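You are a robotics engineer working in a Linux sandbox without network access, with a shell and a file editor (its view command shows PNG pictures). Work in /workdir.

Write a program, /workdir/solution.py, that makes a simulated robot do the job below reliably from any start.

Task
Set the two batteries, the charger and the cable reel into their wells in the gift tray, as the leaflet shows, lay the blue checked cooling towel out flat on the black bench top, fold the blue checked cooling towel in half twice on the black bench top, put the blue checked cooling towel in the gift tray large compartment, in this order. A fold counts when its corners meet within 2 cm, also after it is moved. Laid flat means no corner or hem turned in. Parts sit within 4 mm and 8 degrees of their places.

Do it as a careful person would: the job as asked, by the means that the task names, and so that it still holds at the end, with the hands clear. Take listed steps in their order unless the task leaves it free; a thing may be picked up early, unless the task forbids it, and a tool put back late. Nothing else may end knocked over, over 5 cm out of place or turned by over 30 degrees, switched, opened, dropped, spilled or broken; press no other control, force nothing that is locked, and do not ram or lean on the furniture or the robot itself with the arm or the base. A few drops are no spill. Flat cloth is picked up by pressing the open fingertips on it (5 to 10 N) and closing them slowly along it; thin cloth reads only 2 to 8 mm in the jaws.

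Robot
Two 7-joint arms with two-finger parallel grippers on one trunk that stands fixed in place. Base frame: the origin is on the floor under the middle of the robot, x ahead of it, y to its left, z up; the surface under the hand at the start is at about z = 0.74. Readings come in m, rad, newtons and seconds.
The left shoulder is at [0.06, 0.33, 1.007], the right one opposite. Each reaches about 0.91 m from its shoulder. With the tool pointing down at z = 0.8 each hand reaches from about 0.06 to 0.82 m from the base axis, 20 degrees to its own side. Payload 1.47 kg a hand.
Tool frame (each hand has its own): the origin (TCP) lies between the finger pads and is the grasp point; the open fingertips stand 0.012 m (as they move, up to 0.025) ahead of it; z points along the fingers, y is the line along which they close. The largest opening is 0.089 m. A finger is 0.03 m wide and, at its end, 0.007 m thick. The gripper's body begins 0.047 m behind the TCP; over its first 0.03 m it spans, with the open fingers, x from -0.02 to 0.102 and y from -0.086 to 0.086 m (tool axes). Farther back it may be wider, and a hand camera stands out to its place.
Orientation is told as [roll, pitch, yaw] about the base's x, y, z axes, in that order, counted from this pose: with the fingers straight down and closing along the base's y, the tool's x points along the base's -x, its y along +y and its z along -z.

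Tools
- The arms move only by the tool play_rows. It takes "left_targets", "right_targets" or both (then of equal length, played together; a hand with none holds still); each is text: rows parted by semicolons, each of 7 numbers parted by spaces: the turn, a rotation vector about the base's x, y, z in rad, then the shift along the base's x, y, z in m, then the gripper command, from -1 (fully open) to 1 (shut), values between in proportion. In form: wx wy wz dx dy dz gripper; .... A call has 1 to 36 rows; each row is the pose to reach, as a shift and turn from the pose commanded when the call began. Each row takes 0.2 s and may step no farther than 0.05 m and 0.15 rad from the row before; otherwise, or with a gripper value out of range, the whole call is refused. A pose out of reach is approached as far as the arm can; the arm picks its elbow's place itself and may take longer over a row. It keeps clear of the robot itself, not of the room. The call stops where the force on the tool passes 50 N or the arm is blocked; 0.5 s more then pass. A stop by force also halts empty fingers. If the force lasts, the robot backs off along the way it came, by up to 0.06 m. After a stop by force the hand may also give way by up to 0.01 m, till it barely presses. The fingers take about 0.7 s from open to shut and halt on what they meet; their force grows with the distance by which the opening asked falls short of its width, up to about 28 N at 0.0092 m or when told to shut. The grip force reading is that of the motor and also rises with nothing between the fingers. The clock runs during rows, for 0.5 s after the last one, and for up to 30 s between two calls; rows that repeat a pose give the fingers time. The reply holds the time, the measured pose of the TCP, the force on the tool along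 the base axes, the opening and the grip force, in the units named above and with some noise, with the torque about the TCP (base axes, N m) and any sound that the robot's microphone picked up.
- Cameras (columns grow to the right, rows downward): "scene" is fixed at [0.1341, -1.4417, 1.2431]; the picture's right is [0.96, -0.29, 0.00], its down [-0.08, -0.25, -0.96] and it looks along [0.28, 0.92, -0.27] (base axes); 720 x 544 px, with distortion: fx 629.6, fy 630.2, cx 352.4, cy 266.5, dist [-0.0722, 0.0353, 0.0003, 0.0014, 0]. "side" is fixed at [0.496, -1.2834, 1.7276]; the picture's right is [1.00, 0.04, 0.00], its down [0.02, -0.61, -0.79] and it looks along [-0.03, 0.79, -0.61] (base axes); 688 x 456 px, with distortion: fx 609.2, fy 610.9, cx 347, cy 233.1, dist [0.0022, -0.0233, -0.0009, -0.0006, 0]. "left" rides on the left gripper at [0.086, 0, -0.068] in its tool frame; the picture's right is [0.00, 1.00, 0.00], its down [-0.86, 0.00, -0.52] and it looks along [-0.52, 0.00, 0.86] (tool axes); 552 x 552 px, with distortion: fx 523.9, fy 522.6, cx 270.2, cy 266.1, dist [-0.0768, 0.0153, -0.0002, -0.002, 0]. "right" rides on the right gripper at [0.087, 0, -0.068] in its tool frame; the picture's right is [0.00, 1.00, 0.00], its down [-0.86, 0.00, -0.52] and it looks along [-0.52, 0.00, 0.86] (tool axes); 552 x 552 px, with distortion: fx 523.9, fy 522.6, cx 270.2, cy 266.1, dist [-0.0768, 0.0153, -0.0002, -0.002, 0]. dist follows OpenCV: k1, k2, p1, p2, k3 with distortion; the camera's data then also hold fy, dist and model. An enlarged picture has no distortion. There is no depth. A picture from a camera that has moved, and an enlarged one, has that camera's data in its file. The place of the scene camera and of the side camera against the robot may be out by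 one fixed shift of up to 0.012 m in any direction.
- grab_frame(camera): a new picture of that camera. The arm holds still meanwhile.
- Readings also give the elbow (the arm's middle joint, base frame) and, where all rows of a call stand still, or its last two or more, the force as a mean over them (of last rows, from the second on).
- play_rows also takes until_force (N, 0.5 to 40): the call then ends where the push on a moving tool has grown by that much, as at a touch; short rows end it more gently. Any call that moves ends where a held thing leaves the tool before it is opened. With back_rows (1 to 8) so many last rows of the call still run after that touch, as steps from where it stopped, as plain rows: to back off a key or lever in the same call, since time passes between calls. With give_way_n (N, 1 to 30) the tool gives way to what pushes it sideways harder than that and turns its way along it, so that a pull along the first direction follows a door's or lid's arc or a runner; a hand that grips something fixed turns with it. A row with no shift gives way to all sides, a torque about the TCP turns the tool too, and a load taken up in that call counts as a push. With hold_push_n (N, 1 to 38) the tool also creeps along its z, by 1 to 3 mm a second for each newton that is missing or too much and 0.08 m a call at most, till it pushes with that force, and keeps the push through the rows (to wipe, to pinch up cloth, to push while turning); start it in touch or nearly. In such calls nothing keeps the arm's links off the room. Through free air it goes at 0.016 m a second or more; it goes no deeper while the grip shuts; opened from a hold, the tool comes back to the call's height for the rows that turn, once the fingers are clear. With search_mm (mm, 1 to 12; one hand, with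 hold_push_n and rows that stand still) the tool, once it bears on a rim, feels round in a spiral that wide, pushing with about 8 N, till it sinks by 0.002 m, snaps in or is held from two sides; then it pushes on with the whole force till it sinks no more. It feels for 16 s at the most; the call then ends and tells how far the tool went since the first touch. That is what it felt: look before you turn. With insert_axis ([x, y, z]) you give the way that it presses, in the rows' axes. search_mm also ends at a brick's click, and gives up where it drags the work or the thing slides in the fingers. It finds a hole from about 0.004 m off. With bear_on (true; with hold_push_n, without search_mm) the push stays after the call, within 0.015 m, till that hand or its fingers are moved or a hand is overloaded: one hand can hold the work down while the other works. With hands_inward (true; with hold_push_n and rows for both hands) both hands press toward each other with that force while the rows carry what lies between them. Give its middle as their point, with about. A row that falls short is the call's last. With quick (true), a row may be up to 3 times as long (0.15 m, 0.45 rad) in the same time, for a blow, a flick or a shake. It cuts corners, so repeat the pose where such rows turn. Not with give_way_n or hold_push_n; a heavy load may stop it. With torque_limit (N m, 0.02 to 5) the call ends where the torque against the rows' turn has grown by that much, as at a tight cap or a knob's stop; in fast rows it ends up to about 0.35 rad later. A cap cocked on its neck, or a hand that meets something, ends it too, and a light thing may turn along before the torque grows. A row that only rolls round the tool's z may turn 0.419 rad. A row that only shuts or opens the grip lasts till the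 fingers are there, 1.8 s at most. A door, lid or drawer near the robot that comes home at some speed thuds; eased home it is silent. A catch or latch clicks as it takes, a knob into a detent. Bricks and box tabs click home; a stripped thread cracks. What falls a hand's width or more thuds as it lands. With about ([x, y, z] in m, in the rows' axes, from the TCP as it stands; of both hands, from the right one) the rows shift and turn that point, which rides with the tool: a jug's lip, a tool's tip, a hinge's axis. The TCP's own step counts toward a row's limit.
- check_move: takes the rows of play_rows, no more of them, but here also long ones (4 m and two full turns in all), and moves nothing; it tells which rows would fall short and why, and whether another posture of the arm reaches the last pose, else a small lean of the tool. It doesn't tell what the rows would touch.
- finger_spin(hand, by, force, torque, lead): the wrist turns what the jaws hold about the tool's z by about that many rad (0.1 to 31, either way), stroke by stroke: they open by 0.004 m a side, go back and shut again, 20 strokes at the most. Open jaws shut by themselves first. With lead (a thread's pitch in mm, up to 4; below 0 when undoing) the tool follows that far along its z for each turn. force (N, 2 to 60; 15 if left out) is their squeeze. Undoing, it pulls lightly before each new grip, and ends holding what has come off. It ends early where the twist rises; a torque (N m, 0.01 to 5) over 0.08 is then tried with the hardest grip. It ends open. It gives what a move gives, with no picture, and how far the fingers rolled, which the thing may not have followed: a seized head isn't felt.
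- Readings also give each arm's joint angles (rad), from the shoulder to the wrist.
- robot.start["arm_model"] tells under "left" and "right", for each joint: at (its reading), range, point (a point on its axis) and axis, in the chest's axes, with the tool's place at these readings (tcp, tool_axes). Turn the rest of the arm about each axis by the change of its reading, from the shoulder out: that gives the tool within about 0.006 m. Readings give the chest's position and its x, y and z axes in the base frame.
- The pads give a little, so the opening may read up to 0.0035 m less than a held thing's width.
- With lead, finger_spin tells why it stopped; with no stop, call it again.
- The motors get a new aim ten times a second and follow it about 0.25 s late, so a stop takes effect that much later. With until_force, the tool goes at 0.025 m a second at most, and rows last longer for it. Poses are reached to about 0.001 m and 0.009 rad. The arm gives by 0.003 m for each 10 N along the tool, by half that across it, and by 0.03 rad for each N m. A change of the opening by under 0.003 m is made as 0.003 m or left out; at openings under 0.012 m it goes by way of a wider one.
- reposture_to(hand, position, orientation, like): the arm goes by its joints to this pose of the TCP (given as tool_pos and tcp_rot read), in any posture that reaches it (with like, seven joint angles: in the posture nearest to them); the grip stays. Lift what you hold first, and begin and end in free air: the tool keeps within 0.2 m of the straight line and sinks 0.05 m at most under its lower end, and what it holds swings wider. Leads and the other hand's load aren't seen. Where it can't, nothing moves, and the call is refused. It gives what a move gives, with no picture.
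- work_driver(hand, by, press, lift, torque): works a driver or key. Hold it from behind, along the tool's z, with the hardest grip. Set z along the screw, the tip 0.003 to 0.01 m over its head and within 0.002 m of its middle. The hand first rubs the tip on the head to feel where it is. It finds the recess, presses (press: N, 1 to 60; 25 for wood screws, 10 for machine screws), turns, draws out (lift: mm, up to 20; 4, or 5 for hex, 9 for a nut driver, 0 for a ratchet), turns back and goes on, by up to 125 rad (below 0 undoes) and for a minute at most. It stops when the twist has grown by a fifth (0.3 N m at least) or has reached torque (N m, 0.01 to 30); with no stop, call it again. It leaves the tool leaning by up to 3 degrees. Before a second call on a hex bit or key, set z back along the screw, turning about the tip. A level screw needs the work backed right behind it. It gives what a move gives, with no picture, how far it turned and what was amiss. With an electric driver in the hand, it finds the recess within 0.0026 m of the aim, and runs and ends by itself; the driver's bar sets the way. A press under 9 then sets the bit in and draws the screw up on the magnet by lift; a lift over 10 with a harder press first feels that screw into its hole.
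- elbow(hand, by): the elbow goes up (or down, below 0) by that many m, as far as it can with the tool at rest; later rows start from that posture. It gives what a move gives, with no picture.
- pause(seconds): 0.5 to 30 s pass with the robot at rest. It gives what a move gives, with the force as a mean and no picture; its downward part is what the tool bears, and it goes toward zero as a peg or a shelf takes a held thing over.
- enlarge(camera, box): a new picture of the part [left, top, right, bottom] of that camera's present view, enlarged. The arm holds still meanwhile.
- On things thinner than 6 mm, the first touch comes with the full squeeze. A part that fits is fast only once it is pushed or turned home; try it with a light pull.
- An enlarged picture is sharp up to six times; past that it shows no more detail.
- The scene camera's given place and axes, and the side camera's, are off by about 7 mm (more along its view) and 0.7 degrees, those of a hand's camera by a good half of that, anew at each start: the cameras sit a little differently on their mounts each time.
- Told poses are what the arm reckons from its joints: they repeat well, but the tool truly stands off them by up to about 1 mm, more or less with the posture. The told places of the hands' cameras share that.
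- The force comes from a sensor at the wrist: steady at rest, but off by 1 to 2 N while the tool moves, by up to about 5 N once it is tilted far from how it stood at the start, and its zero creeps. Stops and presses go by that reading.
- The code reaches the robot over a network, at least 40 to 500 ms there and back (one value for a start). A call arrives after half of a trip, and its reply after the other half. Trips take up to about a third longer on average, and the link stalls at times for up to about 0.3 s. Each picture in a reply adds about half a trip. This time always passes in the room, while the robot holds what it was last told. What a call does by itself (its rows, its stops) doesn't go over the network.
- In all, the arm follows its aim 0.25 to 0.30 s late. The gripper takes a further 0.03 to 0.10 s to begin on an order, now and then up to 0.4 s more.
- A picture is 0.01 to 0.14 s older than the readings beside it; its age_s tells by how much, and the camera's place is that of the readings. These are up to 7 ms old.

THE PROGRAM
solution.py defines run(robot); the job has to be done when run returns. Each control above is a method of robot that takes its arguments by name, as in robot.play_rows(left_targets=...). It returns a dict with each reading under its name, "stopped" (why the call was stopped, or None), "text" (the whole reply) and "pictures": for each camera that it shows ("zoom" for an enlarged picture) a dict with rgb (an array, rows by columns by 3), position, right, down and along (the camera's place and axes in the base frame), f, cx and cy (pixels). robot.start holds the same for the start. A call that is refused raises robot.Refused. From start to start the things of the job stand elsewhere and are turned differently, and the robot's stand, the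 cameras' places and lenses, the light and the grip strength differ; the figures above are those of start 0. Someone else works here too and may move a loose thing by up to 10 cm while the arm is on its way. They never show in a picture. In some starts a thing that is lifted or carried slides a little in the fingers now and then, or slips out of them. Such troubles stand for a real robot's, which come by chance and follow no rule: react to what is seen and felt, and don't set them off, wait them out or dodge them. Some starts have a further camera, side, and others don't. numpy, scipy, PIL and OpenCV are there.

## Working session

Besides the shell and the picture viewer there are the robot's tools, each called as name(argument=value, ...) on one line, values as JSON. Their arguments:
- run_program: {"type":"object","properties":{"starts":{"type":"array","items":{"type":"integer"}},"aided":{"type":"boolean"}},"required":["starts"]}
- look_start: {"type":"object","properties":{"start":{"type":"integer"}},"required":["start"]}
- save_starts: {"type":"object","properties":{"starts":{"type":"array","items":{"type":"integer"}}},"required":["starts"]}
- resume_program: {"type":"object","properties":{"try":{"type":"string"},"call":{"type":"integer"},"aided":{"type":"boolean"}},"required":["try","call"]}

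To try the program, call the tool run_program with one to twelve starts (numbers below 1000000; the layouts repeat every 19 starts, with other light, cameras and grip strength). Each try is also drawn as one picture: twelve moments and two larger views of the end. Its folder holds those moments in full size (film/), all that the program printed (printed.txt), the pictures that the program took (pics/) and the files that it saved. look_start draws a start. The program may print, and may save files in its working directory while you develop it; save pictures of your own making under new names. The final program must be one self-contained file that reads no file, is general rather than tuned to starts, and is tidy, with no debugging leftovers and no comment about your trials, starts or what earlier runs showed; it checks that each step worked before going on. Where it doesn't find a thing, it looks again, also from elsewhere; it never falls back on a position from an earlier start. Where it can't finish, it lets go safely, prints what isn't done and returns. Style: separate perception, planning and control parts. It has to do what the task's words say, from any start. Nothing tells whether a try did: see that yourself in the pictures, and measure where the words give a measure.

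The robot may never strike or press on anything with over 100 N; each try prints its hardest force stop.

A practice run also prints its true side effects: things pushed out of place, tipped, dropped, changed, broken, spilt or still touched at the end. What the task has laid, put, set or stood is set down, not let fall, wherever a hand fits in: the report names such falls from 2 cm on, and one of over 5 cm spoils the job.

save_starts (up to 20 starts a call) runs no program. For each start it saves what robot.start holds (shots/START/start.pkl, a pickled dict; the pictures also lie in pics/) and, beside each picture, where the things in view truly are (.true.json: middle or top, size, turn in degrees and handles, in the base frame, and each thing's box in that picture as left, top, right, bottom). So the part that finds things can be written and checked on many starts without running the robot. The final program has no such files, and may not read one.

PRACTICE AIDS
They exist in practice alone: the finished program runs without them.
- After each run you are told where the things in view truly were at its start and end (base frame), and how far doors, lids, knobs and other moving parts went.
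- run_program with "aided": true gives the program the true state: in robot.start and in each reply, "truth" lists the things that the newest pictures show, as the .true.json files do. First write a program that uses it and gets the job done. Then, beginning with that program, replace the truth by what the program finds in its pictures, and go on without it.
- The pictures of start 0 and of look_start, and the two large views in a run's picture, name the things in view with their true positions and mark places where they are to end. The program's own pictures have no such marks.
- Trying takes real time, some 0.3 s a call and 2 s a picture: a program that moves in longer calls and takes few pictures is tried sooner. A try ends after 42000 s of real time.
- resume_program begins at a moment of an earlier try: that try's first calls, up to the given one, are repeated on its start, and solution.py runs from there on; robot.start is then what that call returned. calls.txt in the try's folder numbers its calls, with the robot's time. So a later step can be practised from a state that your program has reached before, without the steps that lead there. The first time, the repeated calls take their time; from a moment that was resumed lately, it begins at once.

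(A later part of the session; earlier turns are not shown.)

View /workdir/v/scene_a.jpg

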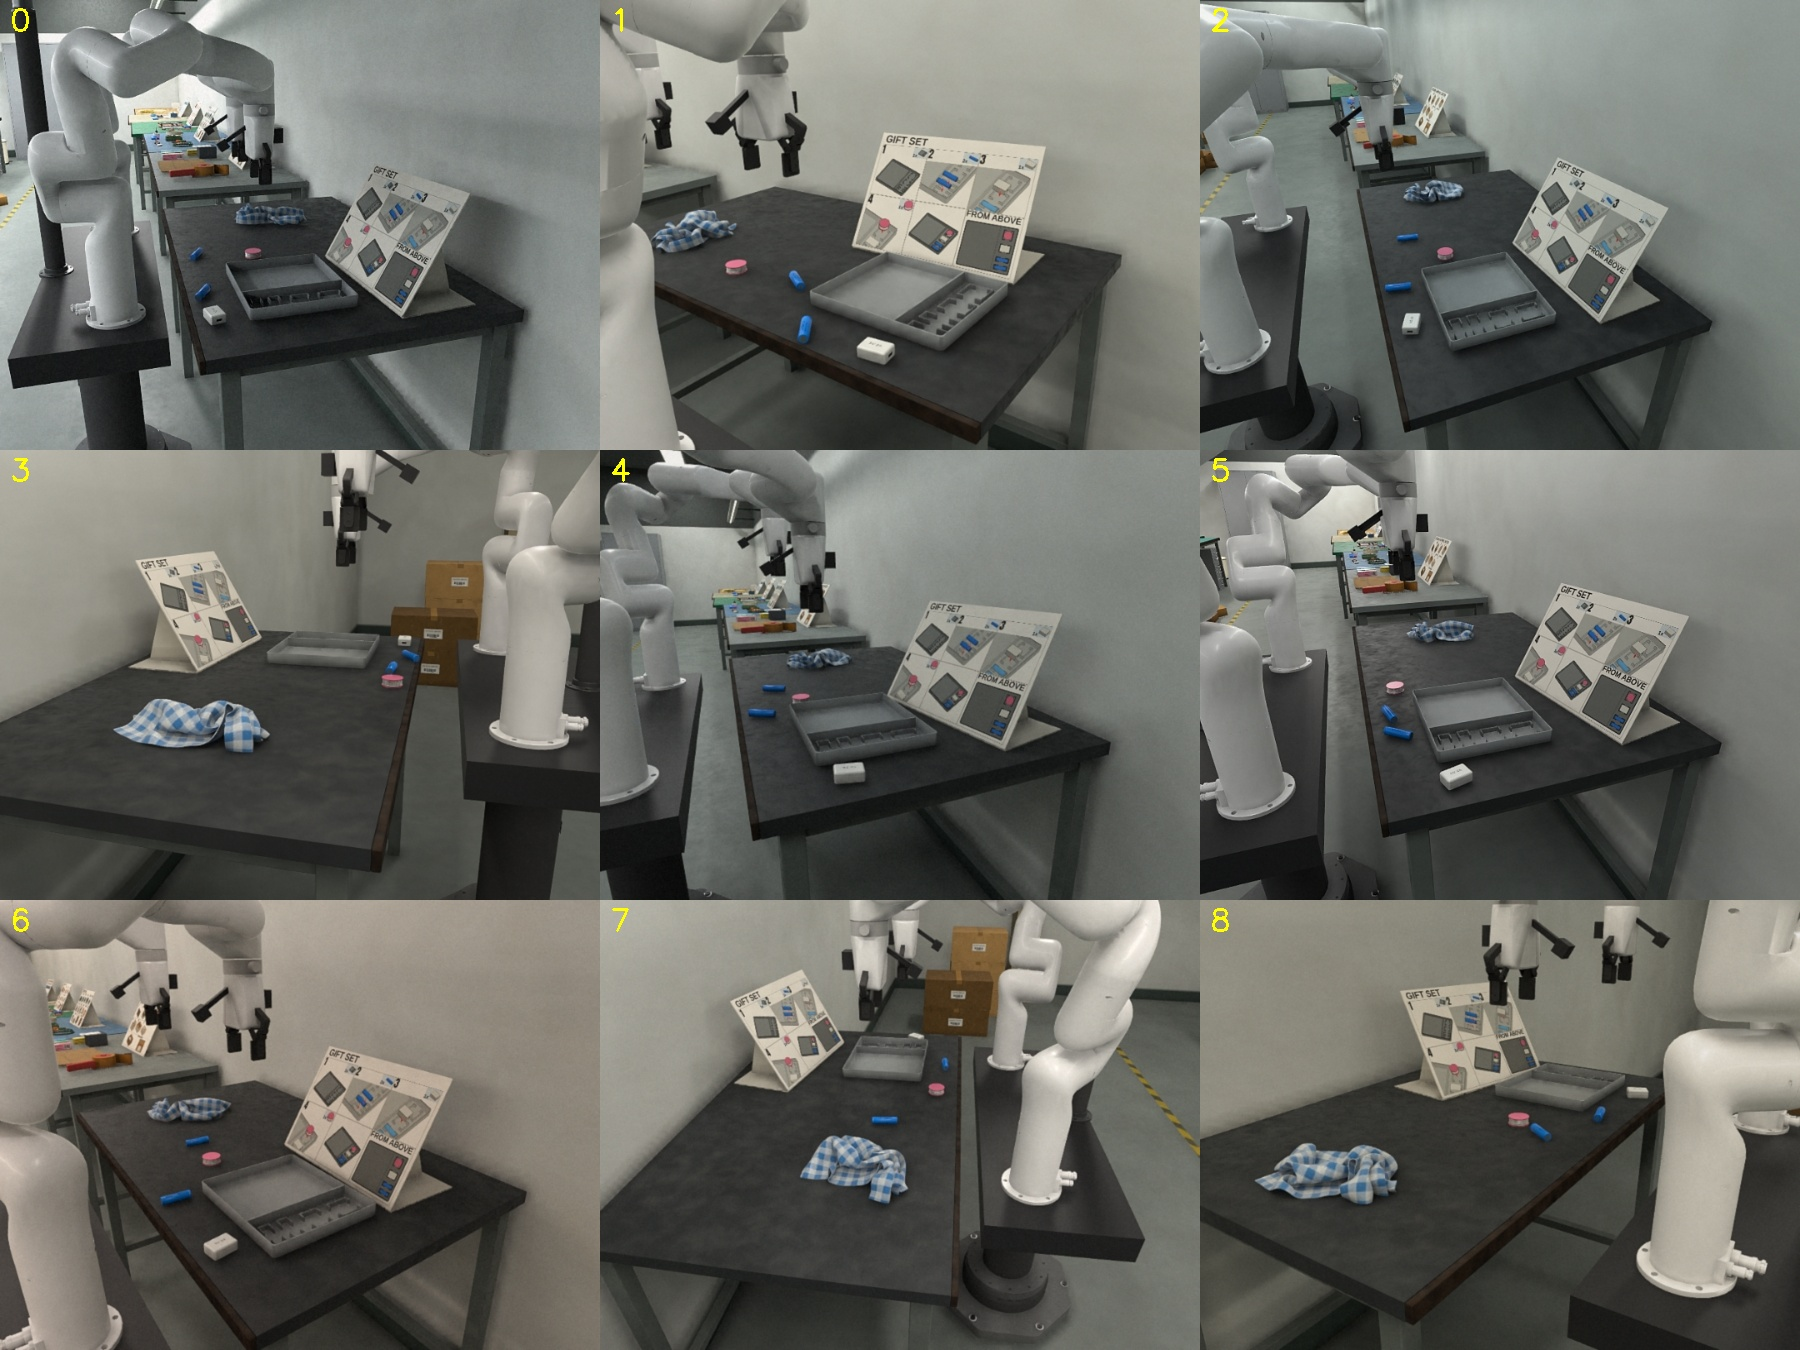

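View /workdir/v/scene_b.jpg

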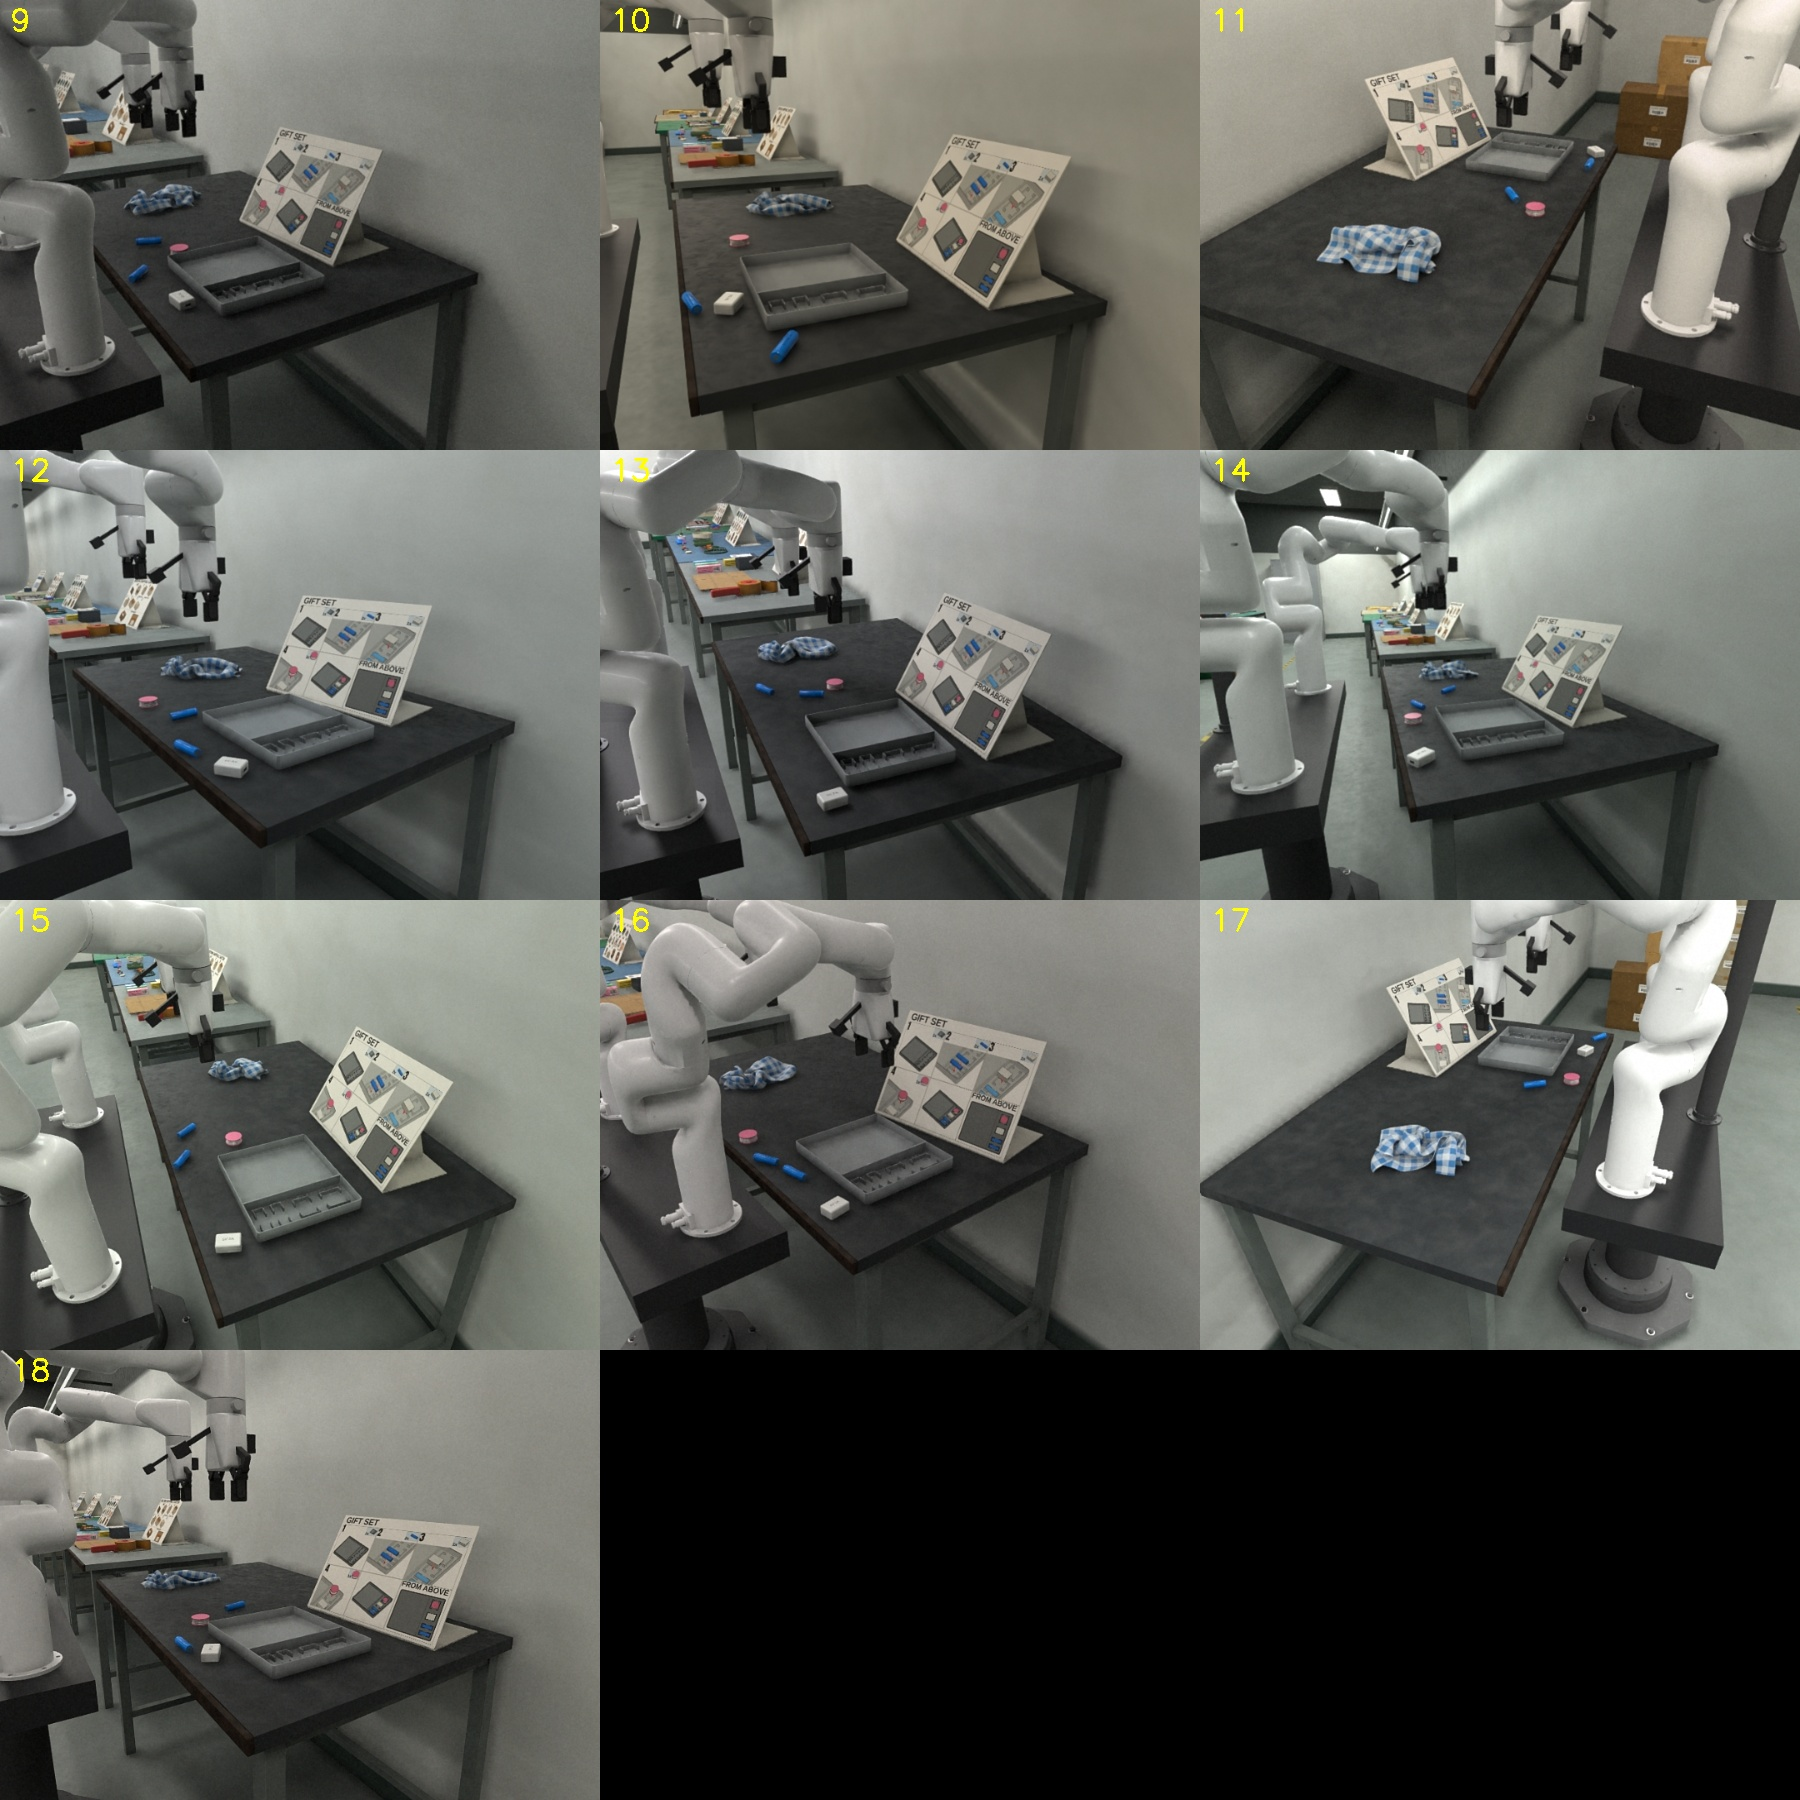

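```bash
cd /workdir; mkdir -p dev; cat > dev/base0.py <<'EOF'
import math, pickle, time
import numpy as np, cv2
from scipy.spatial.transform import Rotation as Rot

DOWN = np.diag([-1.0, 1.0, -1.0])
def rot(roll=0., pitch=0., yaw=0.):
    return Rot.from_euler('xyz', [roll, pitch, yaw]).as_matrix() @ DOWN
def grip_cmd(w):
    return float(np.clip(1 - 2 * w / 0.089, -1, 1))

class Ctl:
    def __init__(s, robot):
        s.r = robot; s.last = robot.start
        s.g = {h: (-1. if robot.start[h + '_opening'] > 0.085 else 1. if robot.start[h + '_opening'] < 0.012 else grip_cmd(robot.start[h + '_opening'])) for h in ('left', 'right')}
        s.n = 0
    def pos(s, h): return np.array(s.last[h + '_tool_pos'])
    def R(s, h): return rot(*s.last[h + '_tcp_rot'])
    def rows(s, h, p, R, g, n, hold=0):
        dp = (np.array(p) - s.pos(h)) if p is not None else np.zeros(3)
        w = Rot.from_matrix(R @ s.R(h).T).as_rotvec() if R is not None else np.zeros(3)
        g0 = s.g[h]; g = g0 if g is None else g
        out = [np.r_[w * k / n, dp * k / n, g0 + (g - g0) * k / n] for k in range(1, n + 1)]
        out += [out[-1]] * hold
        s.g[h] = g
        return '; '.join(' '.join('%.5f' % v for v in r) for r in out)
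    def move(s, step=0.04, n=None, hold=0, opts={}, **goals):
        m = 1
        for h, (p, R, g) in goals.items():
            if p is not None: m = max(m, np.linalg.norm(np.array(p) - s.pos(h)) / step)
            if R is not None: m = max(m, Rot.from_matrix(R @ s.R(h).T).magnitude() / 0.13)
        n = min(36 - hold, max(n or 1, int(math.ceil(m))))
        s.last = s.r.play_rows(**{h + '_targets': s.rows(h, *goals[h], n, hold) for h in goals}, **opts)
        if s.last['stopped']: print('stopped', s.last['stopped'])
        return s.last
    def snap(s, cam, tag=''):
        r = s.r.grab_frame(camera=cam)
        pickle.dump(r, open('snap_%03d_%s%s.pkl' % (s.n, cam, tag), 'wb')); s.n += 1
        return r
EOF
cat > dev/e1.py <<'EOF'
def run(robot):
    c = Ctl(robot)
    print(robot.start.get('truth'))
    t0=time.time()
    r = c.move(right=([0.50, -0.25, 1.1], rot(0, -0.6, 0), None), left=([0.46,0.33,1.05], rot(0,0.5,0), None))
    print(time.time()-t0); print(r['text']); print(list(r['pictures']), [k for k in r])
    r = c.snap('right'); print(r['text']); print(time.time()-t0)
    c.snap('left')
    r = c.move(right=([0.40, -0.29, 1.05], rot(0, 0.5, 0), None))
    c.snap('right')
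    r = c.move(right=([0.42, -0.38, 0.92], rot(0, 0.5, 0), None))
    c.snap('right')
    r = c.move(right=([0.265, -0.35, 0.84], rot(0, 0.0, 0), None))
    c.snap('right')
    r = c.move(right=([0.265, -0.27, 0.82], rot(0, 0.0, 1.0), None))
    c.snap('right')
    r = c.move(right=([0.42, -0.05, 0.84], rot(0, 0.0, 0.0), None))
    c.snap('right')
    r = c.move(right=([0.55, -0.35, 1.0], rot(0, -0.6, 0.0), None))
    c.snap('right')
    r = robot.enlarge(camera='right', box=[0,0,552,552]); print(r['text'], {k:(v if k!='rgb' else v.shape) for k,v in r['pictures']['zoom'].items()})
    r = robot.enlarge(camera='right', box=[100,100,300,300]); print(r['text'], {k:(v if k!='rgb' else v.shape) for k,v in r['pictures']['zoom'].items()})
    print(time.time()-t0)
EOF
cat dev/base0.py dev/e1.py > solution.py
```

```text
(no output)
```

run_program(starts=[0], aided=true)

```text
start 0: the program ran to its end; ended at 22 s after 17 calls; force stops 0; side effects: none; picture: runs/002_start0/film.png
truly, at the start (base frame, m): gift battery middle [0.278, 0.015, 0.749], turned 154.0 degrees; gift battery middle [0.258, -0.27, 0.749], turned -28.0 degrees; charger middle [0.265, -0.406, 0.751], turned -78.0 degrees; cable reel middle [0.434, -0.031, 0.749], turned -34.0 degrees; blue checked cooling towel middle [0.558, 0.331, 0.759], its own corners [[0.511, 0.412, 0.741], [0.466, 0.367, 0.741], [0.682, 0.285, 0.746], [0.694, 0.401, 0.741]], 30% lying open; black bench top top [0.57, 0.03, 0.74], turned 90.0 degrees; gift tray large compartment top [0.46, -0.241, 0.744], turned -90.0 degrees; gift tray middle [0.46, -0.29, 0.755], turned -90.0 degrees; leaflet middle [0.734, -0.309, 0.873], turned -87.0 degrees
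truly, at the end (base frame, m): gift battery middle [0.278, 0.015, 0.749], turned 154.0 degrees; gift battery middle [0.258, -0.27, 0.749], turned -28.0 degrees; charger middle [0.265, -0.406, 0.751], turned -78.0 degrees; cable reel middle [0.434, -0.031, 0.749], turned -34.0 degrees; blue checked cooling towel middle [0.558, 0.331, 0.759], its own corners [[0.511, 0.412, 0.741], [0.466, 0.367, 0.741], [0.682, 0.285, 0.746], [0.694, 0.401, 0.741]], 30% lying open; black bench top top [0.57, 0.03, 0.74], turned 90.0 degrees; gift tray large compartment top [0.46, -0.241, 0.744], turned -90.0 degrees; leaflet middle [0.734, -0.309, 0.873], turned -87.0 degrees; gift tray middle [0.46, -0.29, 0.755], turned -90.0 degrees
694, 0.401, 0.741]], 'lies_open': 0.3}, {'name': 'black bench top', 'top': [0.57, 0.03, 0.74], 'size': [1.18, 0.7], 'yaw': 90.0}, {'name': 'gift tray large compartment', 'top': [0.46, -0.241, 0.744], 'size': [0.196, 0.244], 'yaw': -90.0}, {'name': 'gift tray', 'centre': [0.46, -0.29, 0.755], 'size': [0.3, 0.25, 0.03], 'yaw': -90.0, 'tilt': 0, 'foot_top_z': [0.74, 0.77]}, {'name': 'leaflet', 'centre': [0.734, -0.309, 0.873], 'size': [0.42, 0.193, 0.265], 'yaw': -87.0, 'tilt': 0, 'foot_top_z': [0.74, 1.005]}]
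1.4704866409301758
clock: 2.5
left_tool_pos: [0.4599, 0.3295, 1.0511]
left_tcp_rot: [0.0, 0.499, -0.002]
left_force: [0.0, 0.0, -1.1]
left_wrist_torque: [0.03, 0.09, 0.08]
left_opening: 0.0888
left_grip_force: 0.0
left_joint angles: [-0.527, 0.197, 0.597, 1.578, -0.073, 1.899, -3.061]
left_elbow: [0.1609, 0.3549, 1.2859]
right_tool_pos: [0.4999, -0.2506, 1.1004]
right_tcp_rot: [0.003, -0.597, 0.0]
right_force: [0.9, -0.3, 0.3]
right_wrist_torque: [0.03, 0.13, 0.01]
right_opening: 0.0888
right_grip_force: 0.0
right_joint angles: [1.143, -0.73, -0.688, 2.327, -0.866, 0.983, -2.327]
right_elbow: [0.022, -0.494, 1.2531]
left joints allow a turn about the tool's z of: [0.0, -6.109]
right joints allow a turn about the tool's z of: [6.283, -0.873]
chest position: [0.0001, 0.0, 1.007]
chest axes: [[1.0, 0.0001, 0.0], [-0.0001, 1.0, 0.0001], [0.0, -0.0001, 1.0]]
[] ['stopped', 'text', 'clock', 'left_tool_pos', 'left_tcp_rot', 'left_force', 'left_wrist_torque', 'left_opening', 'left_grip_force', 'left_joint angles', 'left_elbow', 'right_tool_pos', 'right_tcp_rot', 'right_force', 'right_wrist_torque', 'right_opening', 'right_grip_force', 'right_joint angles', 'right_elbow', "left joints allow a turn about the tool's z of", "right joints allow a turn about the tool's z of", 'chest position', 'chest axes', 'truth', 'pictures']
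taken
2.24790358543396
0.95 times; it has an f, cx and cy of its own {'position': array([ 0.4403, -0.3493,  1.007 ]), 'right': array([-3.1e-03,  1.0e+00, -3.0e-04]), 'down': array([0.4183, 0.0015, 0.9083]), 'along': array([ 0.9083,  0.0028, -0.4183]), 'f': 499.4, 'cx': 268.5, 'cy': 265.5, 'age_s': 0.13, 'rgb': (552, 552, 3)}
2.72 times; it has an f, cx and cy of its own {'position': array([ 0.4403, -0.3493,  1.007 ]), 'right': array([-3.1e-03,  1.0e+00, -1.0e-04]), 'down': array([0.4183, 0.0014, 0.9083]), 'along': array([ 0.9083,  0.0028, -0.4183]), 'f': 1423.2, 'cx': 469.2, 'cy': 458.8, 'age_s': 0.123, 'rgb': (552, 552, 3)}
19.90688467025757
```

```bash
cd /workdir; ls runs runs/002_start0 runs/002_start0/*/; cat runs/002_start0/calls.txt | cut -c1-200; python3 -c "
import cv2,numpy as np,glob
f=sorted(glob.glob('runs/002_start0/pics/*.png')); print(f)
"
```

```text
runs:
002_start0

runs/002_start0:
calls.txt
film
film.png
pics
printed.txt
snap_000_right.pkl
snap_001_left.pkl
snap_002_right.pkl
snap_003_right.pkl
snap_004_right.pkl
snap_005_right.pkl
snap_006_right.pkl
snap_007_right.pkl
solution.py

runs/002_start0/film/:
00_0s.png
01_0s.png
02_6s.png
03_6s.png
04_6s.png
05_11s.png
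06_11s.png
07_17s.png
08_17s.png
09_17s.png
10_22s.png
11_22s.png

runs/002_start0/pics/:
000_left.json
000_left.png
000_right.json
000_right.png
000_scene.json
000_scene.png
000_side.json
000_side.png
002_right.json
002_right.png
003_left.json
003_left.png
006_right.json
006_right.png
008_right.json
008_right.png
011_right.json
011_right.png
013_right.json
013_right.png
016_right.json
016_right.png
018_right.json
018_right.png
019_zoom.json
019_zoom.png
020_zoom.json
020_zoom.png
1 2.5 s play_rows
2 2.7 s grab_frame
3 3.1 s grab_frame
4 5.9 s play_rows
5 6.1 s grab_frame
6 8.6 s play_rows
7 8.8 s grab_frame
8 11.4 s play_rows
9 11.7 s grab_frame
10 14.2 s play_rows
11 14.6 s grab_frame
12 17.2 s play_rows
13 17.5 s grab_frame
14 21.1 s play_rows
15 21.3 s grab_frame
16 21.6 s enlarge
17 22.0 s enlarge
['runs/002_start0/pics/000_left.png', 'runs/002_start0/pics/000_right.png', 'runs/002_start0/pics/000_scene.png', 'runs/002_start0/pics/000_side.png', 'runs/002_start0/pics/002_right.png', 'runs/002_start0/pics/003_left.png', 'runs/002_start0/pics/006_right.png', 'runs/002_start0/pics/008_right.png', 'runs/002_start0/pics/011_right.png', 'runs/002_start0/pics/013_right.png', 'runs/002_start0/pics/016_right.png', 'runs/002_start0/pics/018_right.png', 'runs/002_start0/pics/019_zoom.png', 'runs/002_start0/pics/020_zoom.png']
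```

View /workdir/runs/002_start0/film.png

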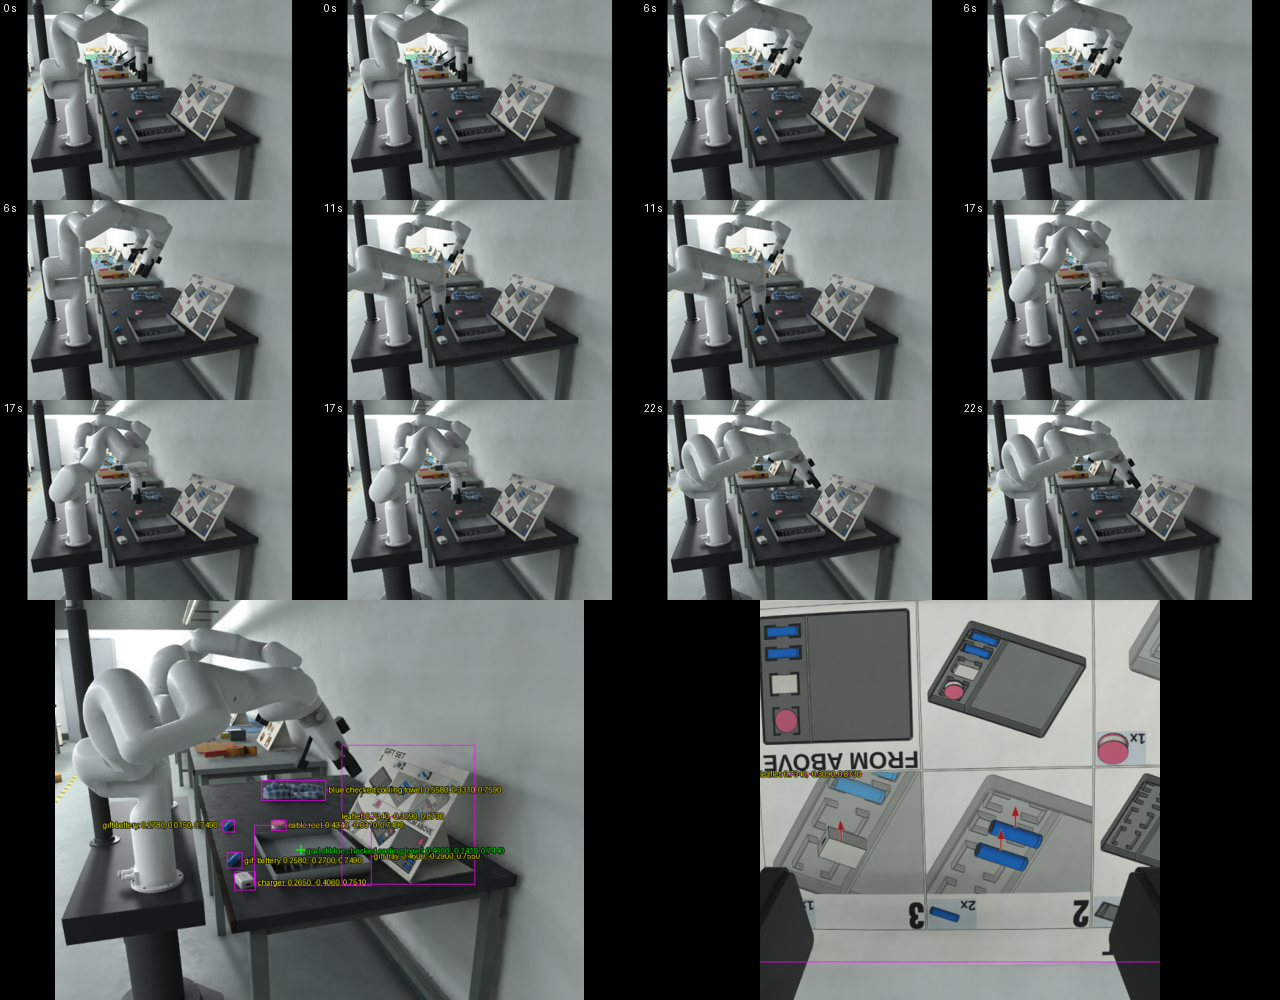

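```bash
cd /workdir; cat > dev/mont.py <<'EOF'
import sys,cv2,numpy as np,os
def mont(out, files, cols=3, size=None, rot=False, labels=None):
    ims=[]
    for i,f in enumerate(files):
        im=cv2.imread(f) if isinstance(f,str) else f
        if im.ndim==2: im=cv2.cvtColor(im,cv2.COLOR_GRAY2BGR)
        if rot: im=cv2.rotate(im,cv2.ROTATE_180)
        if size: im=cv2.resize(im,(size,int(size*im.shape[0]/im.shape[1])),interpolation=cv2.INTER_AREA if size<im.shape[1] else cv2.INTER_CUBIC)
        im=np.ascontiguousarray(im).copy()
        lab = labels[i] if labels else (os.path.basename(f)[:-4] if isinstance(f,str) else str(i))
        cv2.putText(im,str(lab),(4,16),0,0.5,(0,255,255),1)
        ims.append(im)
    H=max(i.shape[0] for i in ims);W=max(i.shape[1] for i in ims)
    ims=[cv2.copyMakeBorder(i,0,H-i.shape[0],0,W-i.shape[1],0) for i in ims]
    while len(ims)%cols: ims.append(np.zeros_like(ims[0]))
    cv2.imwrite(out,np.vstack([np.hstack(ims[i:i+cols]) for i in range(0,len(ims),cols)]))
if __name__=='__main__':
    mont(sys.argv[1],sys.argv[4:],int(sys.argv[2]),int(sys.argv[3]) or None)
EOF
python3 -c "
import sys; sys.path.insert(0,'dev')
from mont import mont
import glob
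f=sorted(glob.glob('runs/002_start0/pics/*.png'))[4:13]
mont('v/a.jpg',f,3,rot=True)
"
```

```text
(no output)
```

View /workdir/v/a.jpg

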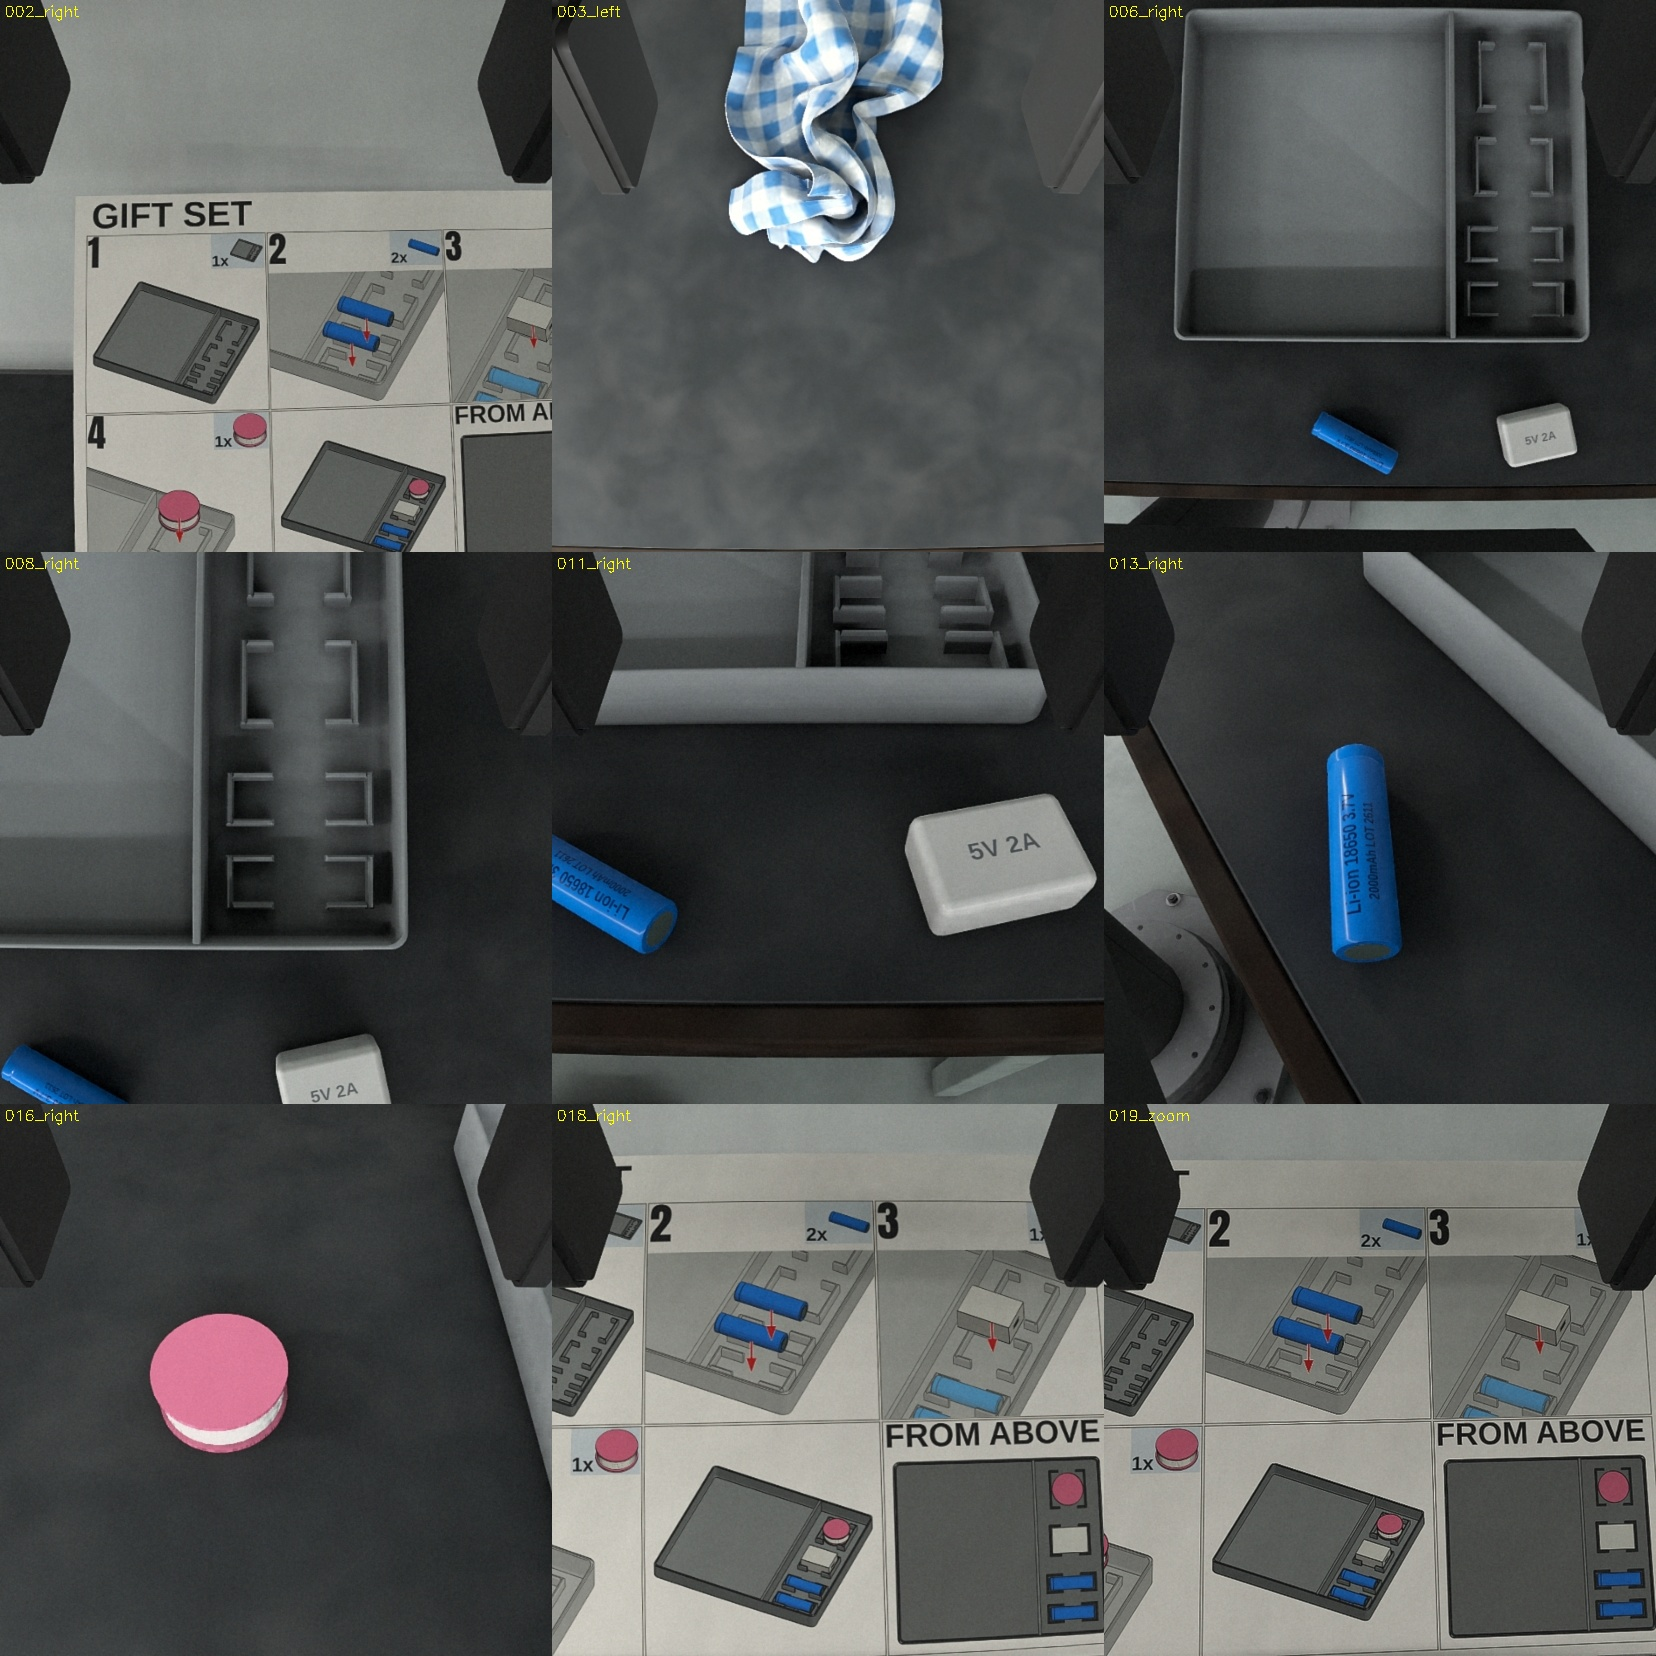

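```bash
cd /workdir; cat >> dev/base0.py <<'EOF'
    def zoom(s, cam, box, tag=''):
        r = s.r.enlarge(camera=cam, box=[int(b) for b in box])
        pickle.dump(r, open('snap_%03d_%sz%s.pkl' % (s.n, cam, tag), 'wb')); s.n += 1
        return r
def project(pic, P):
    d = np.atleast_2d(P) - pic['position']
    z = d @ pic['along']; x = d @ pic['right'] / z; y = d @ pic['down'] / z
    k1, k2, p1, p2, k3 = pic.get('dist', np.zeros(5))
    r2 = x * x + y * y; k = 1 + k1 * r2 + k2 * r2 ** 2 + k3 * r2 ** 3
    xd = x * k + 2 * p1 * x * y + p2 * (r2 + 2 * x * x); yd = y * k + p1 * (r2 + 2 * y * y) + 2 * p2 * x * y
    return np.c_[pic['cx'] + pic['f'] * xd, pic['cy'] + pic.get('fy', pic['f']) * yd]
def zoom_at(c, cam, P, half):
    pic = c.snap(cam)['pictures'][cam]
    for p in np.atleast_2d(P):
        u, v = project(pic, p)[0]
        u = np.clip(u, half, 552 - half); v = np.clip(v, half, 552 - half)
        c.zoom(cam, [u - half, v - half, u + half, v + half])
EOF
cat > dev/e1.py <<'EOF'
def run(robot):
    c = Ctl(robot)
    r = c.move(right=([0.55, -0.35, 1.0], rot(0, -0.6, 0.0), None))
    def Z(u,v,h):
        u=551-u; v=551-v
        c.zoom('right',[max(0,u-h),max(0,v-h),min(552,u+h),min(552,v+h)])
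    Z(210,215,60); Z(440,215,55); Z(495,490,55); Z(255,465,60); Z(296,120,45); Z(495,420,55)
    r = c.move(right=([0.43, -0.39, 0.98], rot(0, 0.54, 0), None))
    zoom_at(c,'right',[[0.38,-0.39,0.75],[0.46,-0.39,0.75],[0.54,-0.39,0.75]],110)
    r = c.move(right=([0.30, -0.34, 0.88], rot(0, 0.3, 0), None))
    zoom_at(c,'right',[[0.258,-0.27,0.75],[0.265,-0.406,0.75]],100)
    r = c.move(right=([0.27, -0.30, 0.85], rot(0, 0.0, 1.3), None))
    zoom_at(c,'right',[[0.258,-0.27,0.75]],120)
    r = c.move(right=([0.27, -0.42, 0.85], rot(0, 0.0, 1.57), None))
    zoom_at(c,'right',[[0.265,-0.406,0.75]],120)
    r = c.move(right=([0.29, -0.0, 0.85], rot(0, 0.0, 1.1), None))
    zoom_at(c,'right',[[0.278,0.015,0.75]],120)
EOF
cat dev/base0.py dev/e1.py > solution.py
```

```text
(no output)
```

run_program(starts=[0], aided=true)

```text
start 0: the program ran to its end; ended at 22 s after 25 calls; force stops 0; side effects: none; picture: runs/003_start0/film.png
truly, at the start (base frame, m): gift battery middle [0.278, 0.015, 0.749], turned 154.0 degrees; gift battery middle [0.258, -0.27, 0.749], turned -28.0 degrees; charger middle [0.265, -0.406, 0.751], turned -78.0 degrees; cable reel middle [0.434, -0.031, 0.749], turned -34.0 degrees; blue checked cooling towel middle [0.558, 0.331, 0.759], its own corners [[0.511, 0.412, 0.741], [0.466, 0.367, 0.741], [0.682, 0.285, 0.746], [0.694, 0.401, 0.741]], 30% lying open; black bench top top [0.57, 0.03, 0.74], turned 90.0 degrees; gift tray large compartment top [0.46, -0.241, 0.744], turned -90.0 degrees; gift tray middle [0.46, -0.29, 0.755], turned -90.0 degrees; leaflet middle [0.734, -0.309, 0.873], turned -87.0 degrees
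truly, at the end (base frame, m): gift battery middle [0.278, 0.015, 0.749], turned 154.0 degrees; gift battery middle [0.258, -0.27, 0.749], turned -28.0 degrees; charger middle [0.265, -0.406, 0.751], turned -78.0 degrees; cable reel middle [0.434, -0.031, 0.749], turned -34.0 degrees; blue checked cooling towel middle [0.558, 0.331, 0.759], its own corners [[0.511, 0.412, 0.741], [0.466, 0.367, 0.741], [0.682, 0.285, 0.746], [0.694, 0.401, 0.741]], 30% lying open; black bench top top [0.57, 0.03, 0.74], turned 90.0 degrees; gift tray large compartment top [0.46, -0.241, 0.744], turned -90.0 degrees; gift tray middle [0.46, -0.29, 0.755], turned -90.0 degrees
```

```bash
cd /workdir; python3 -c "
import sys; sys.path.insert(0,'dev')
from mont import mont
import glob
f=sorted(glob.glob('runs/003_start0/pics/*zoom.png'))
mont('v/a.jpg',f[:6],3,rot=True)
mont('v/b.jpg',f[6:],3,rot=True)
"
```

```text
(no output)
```

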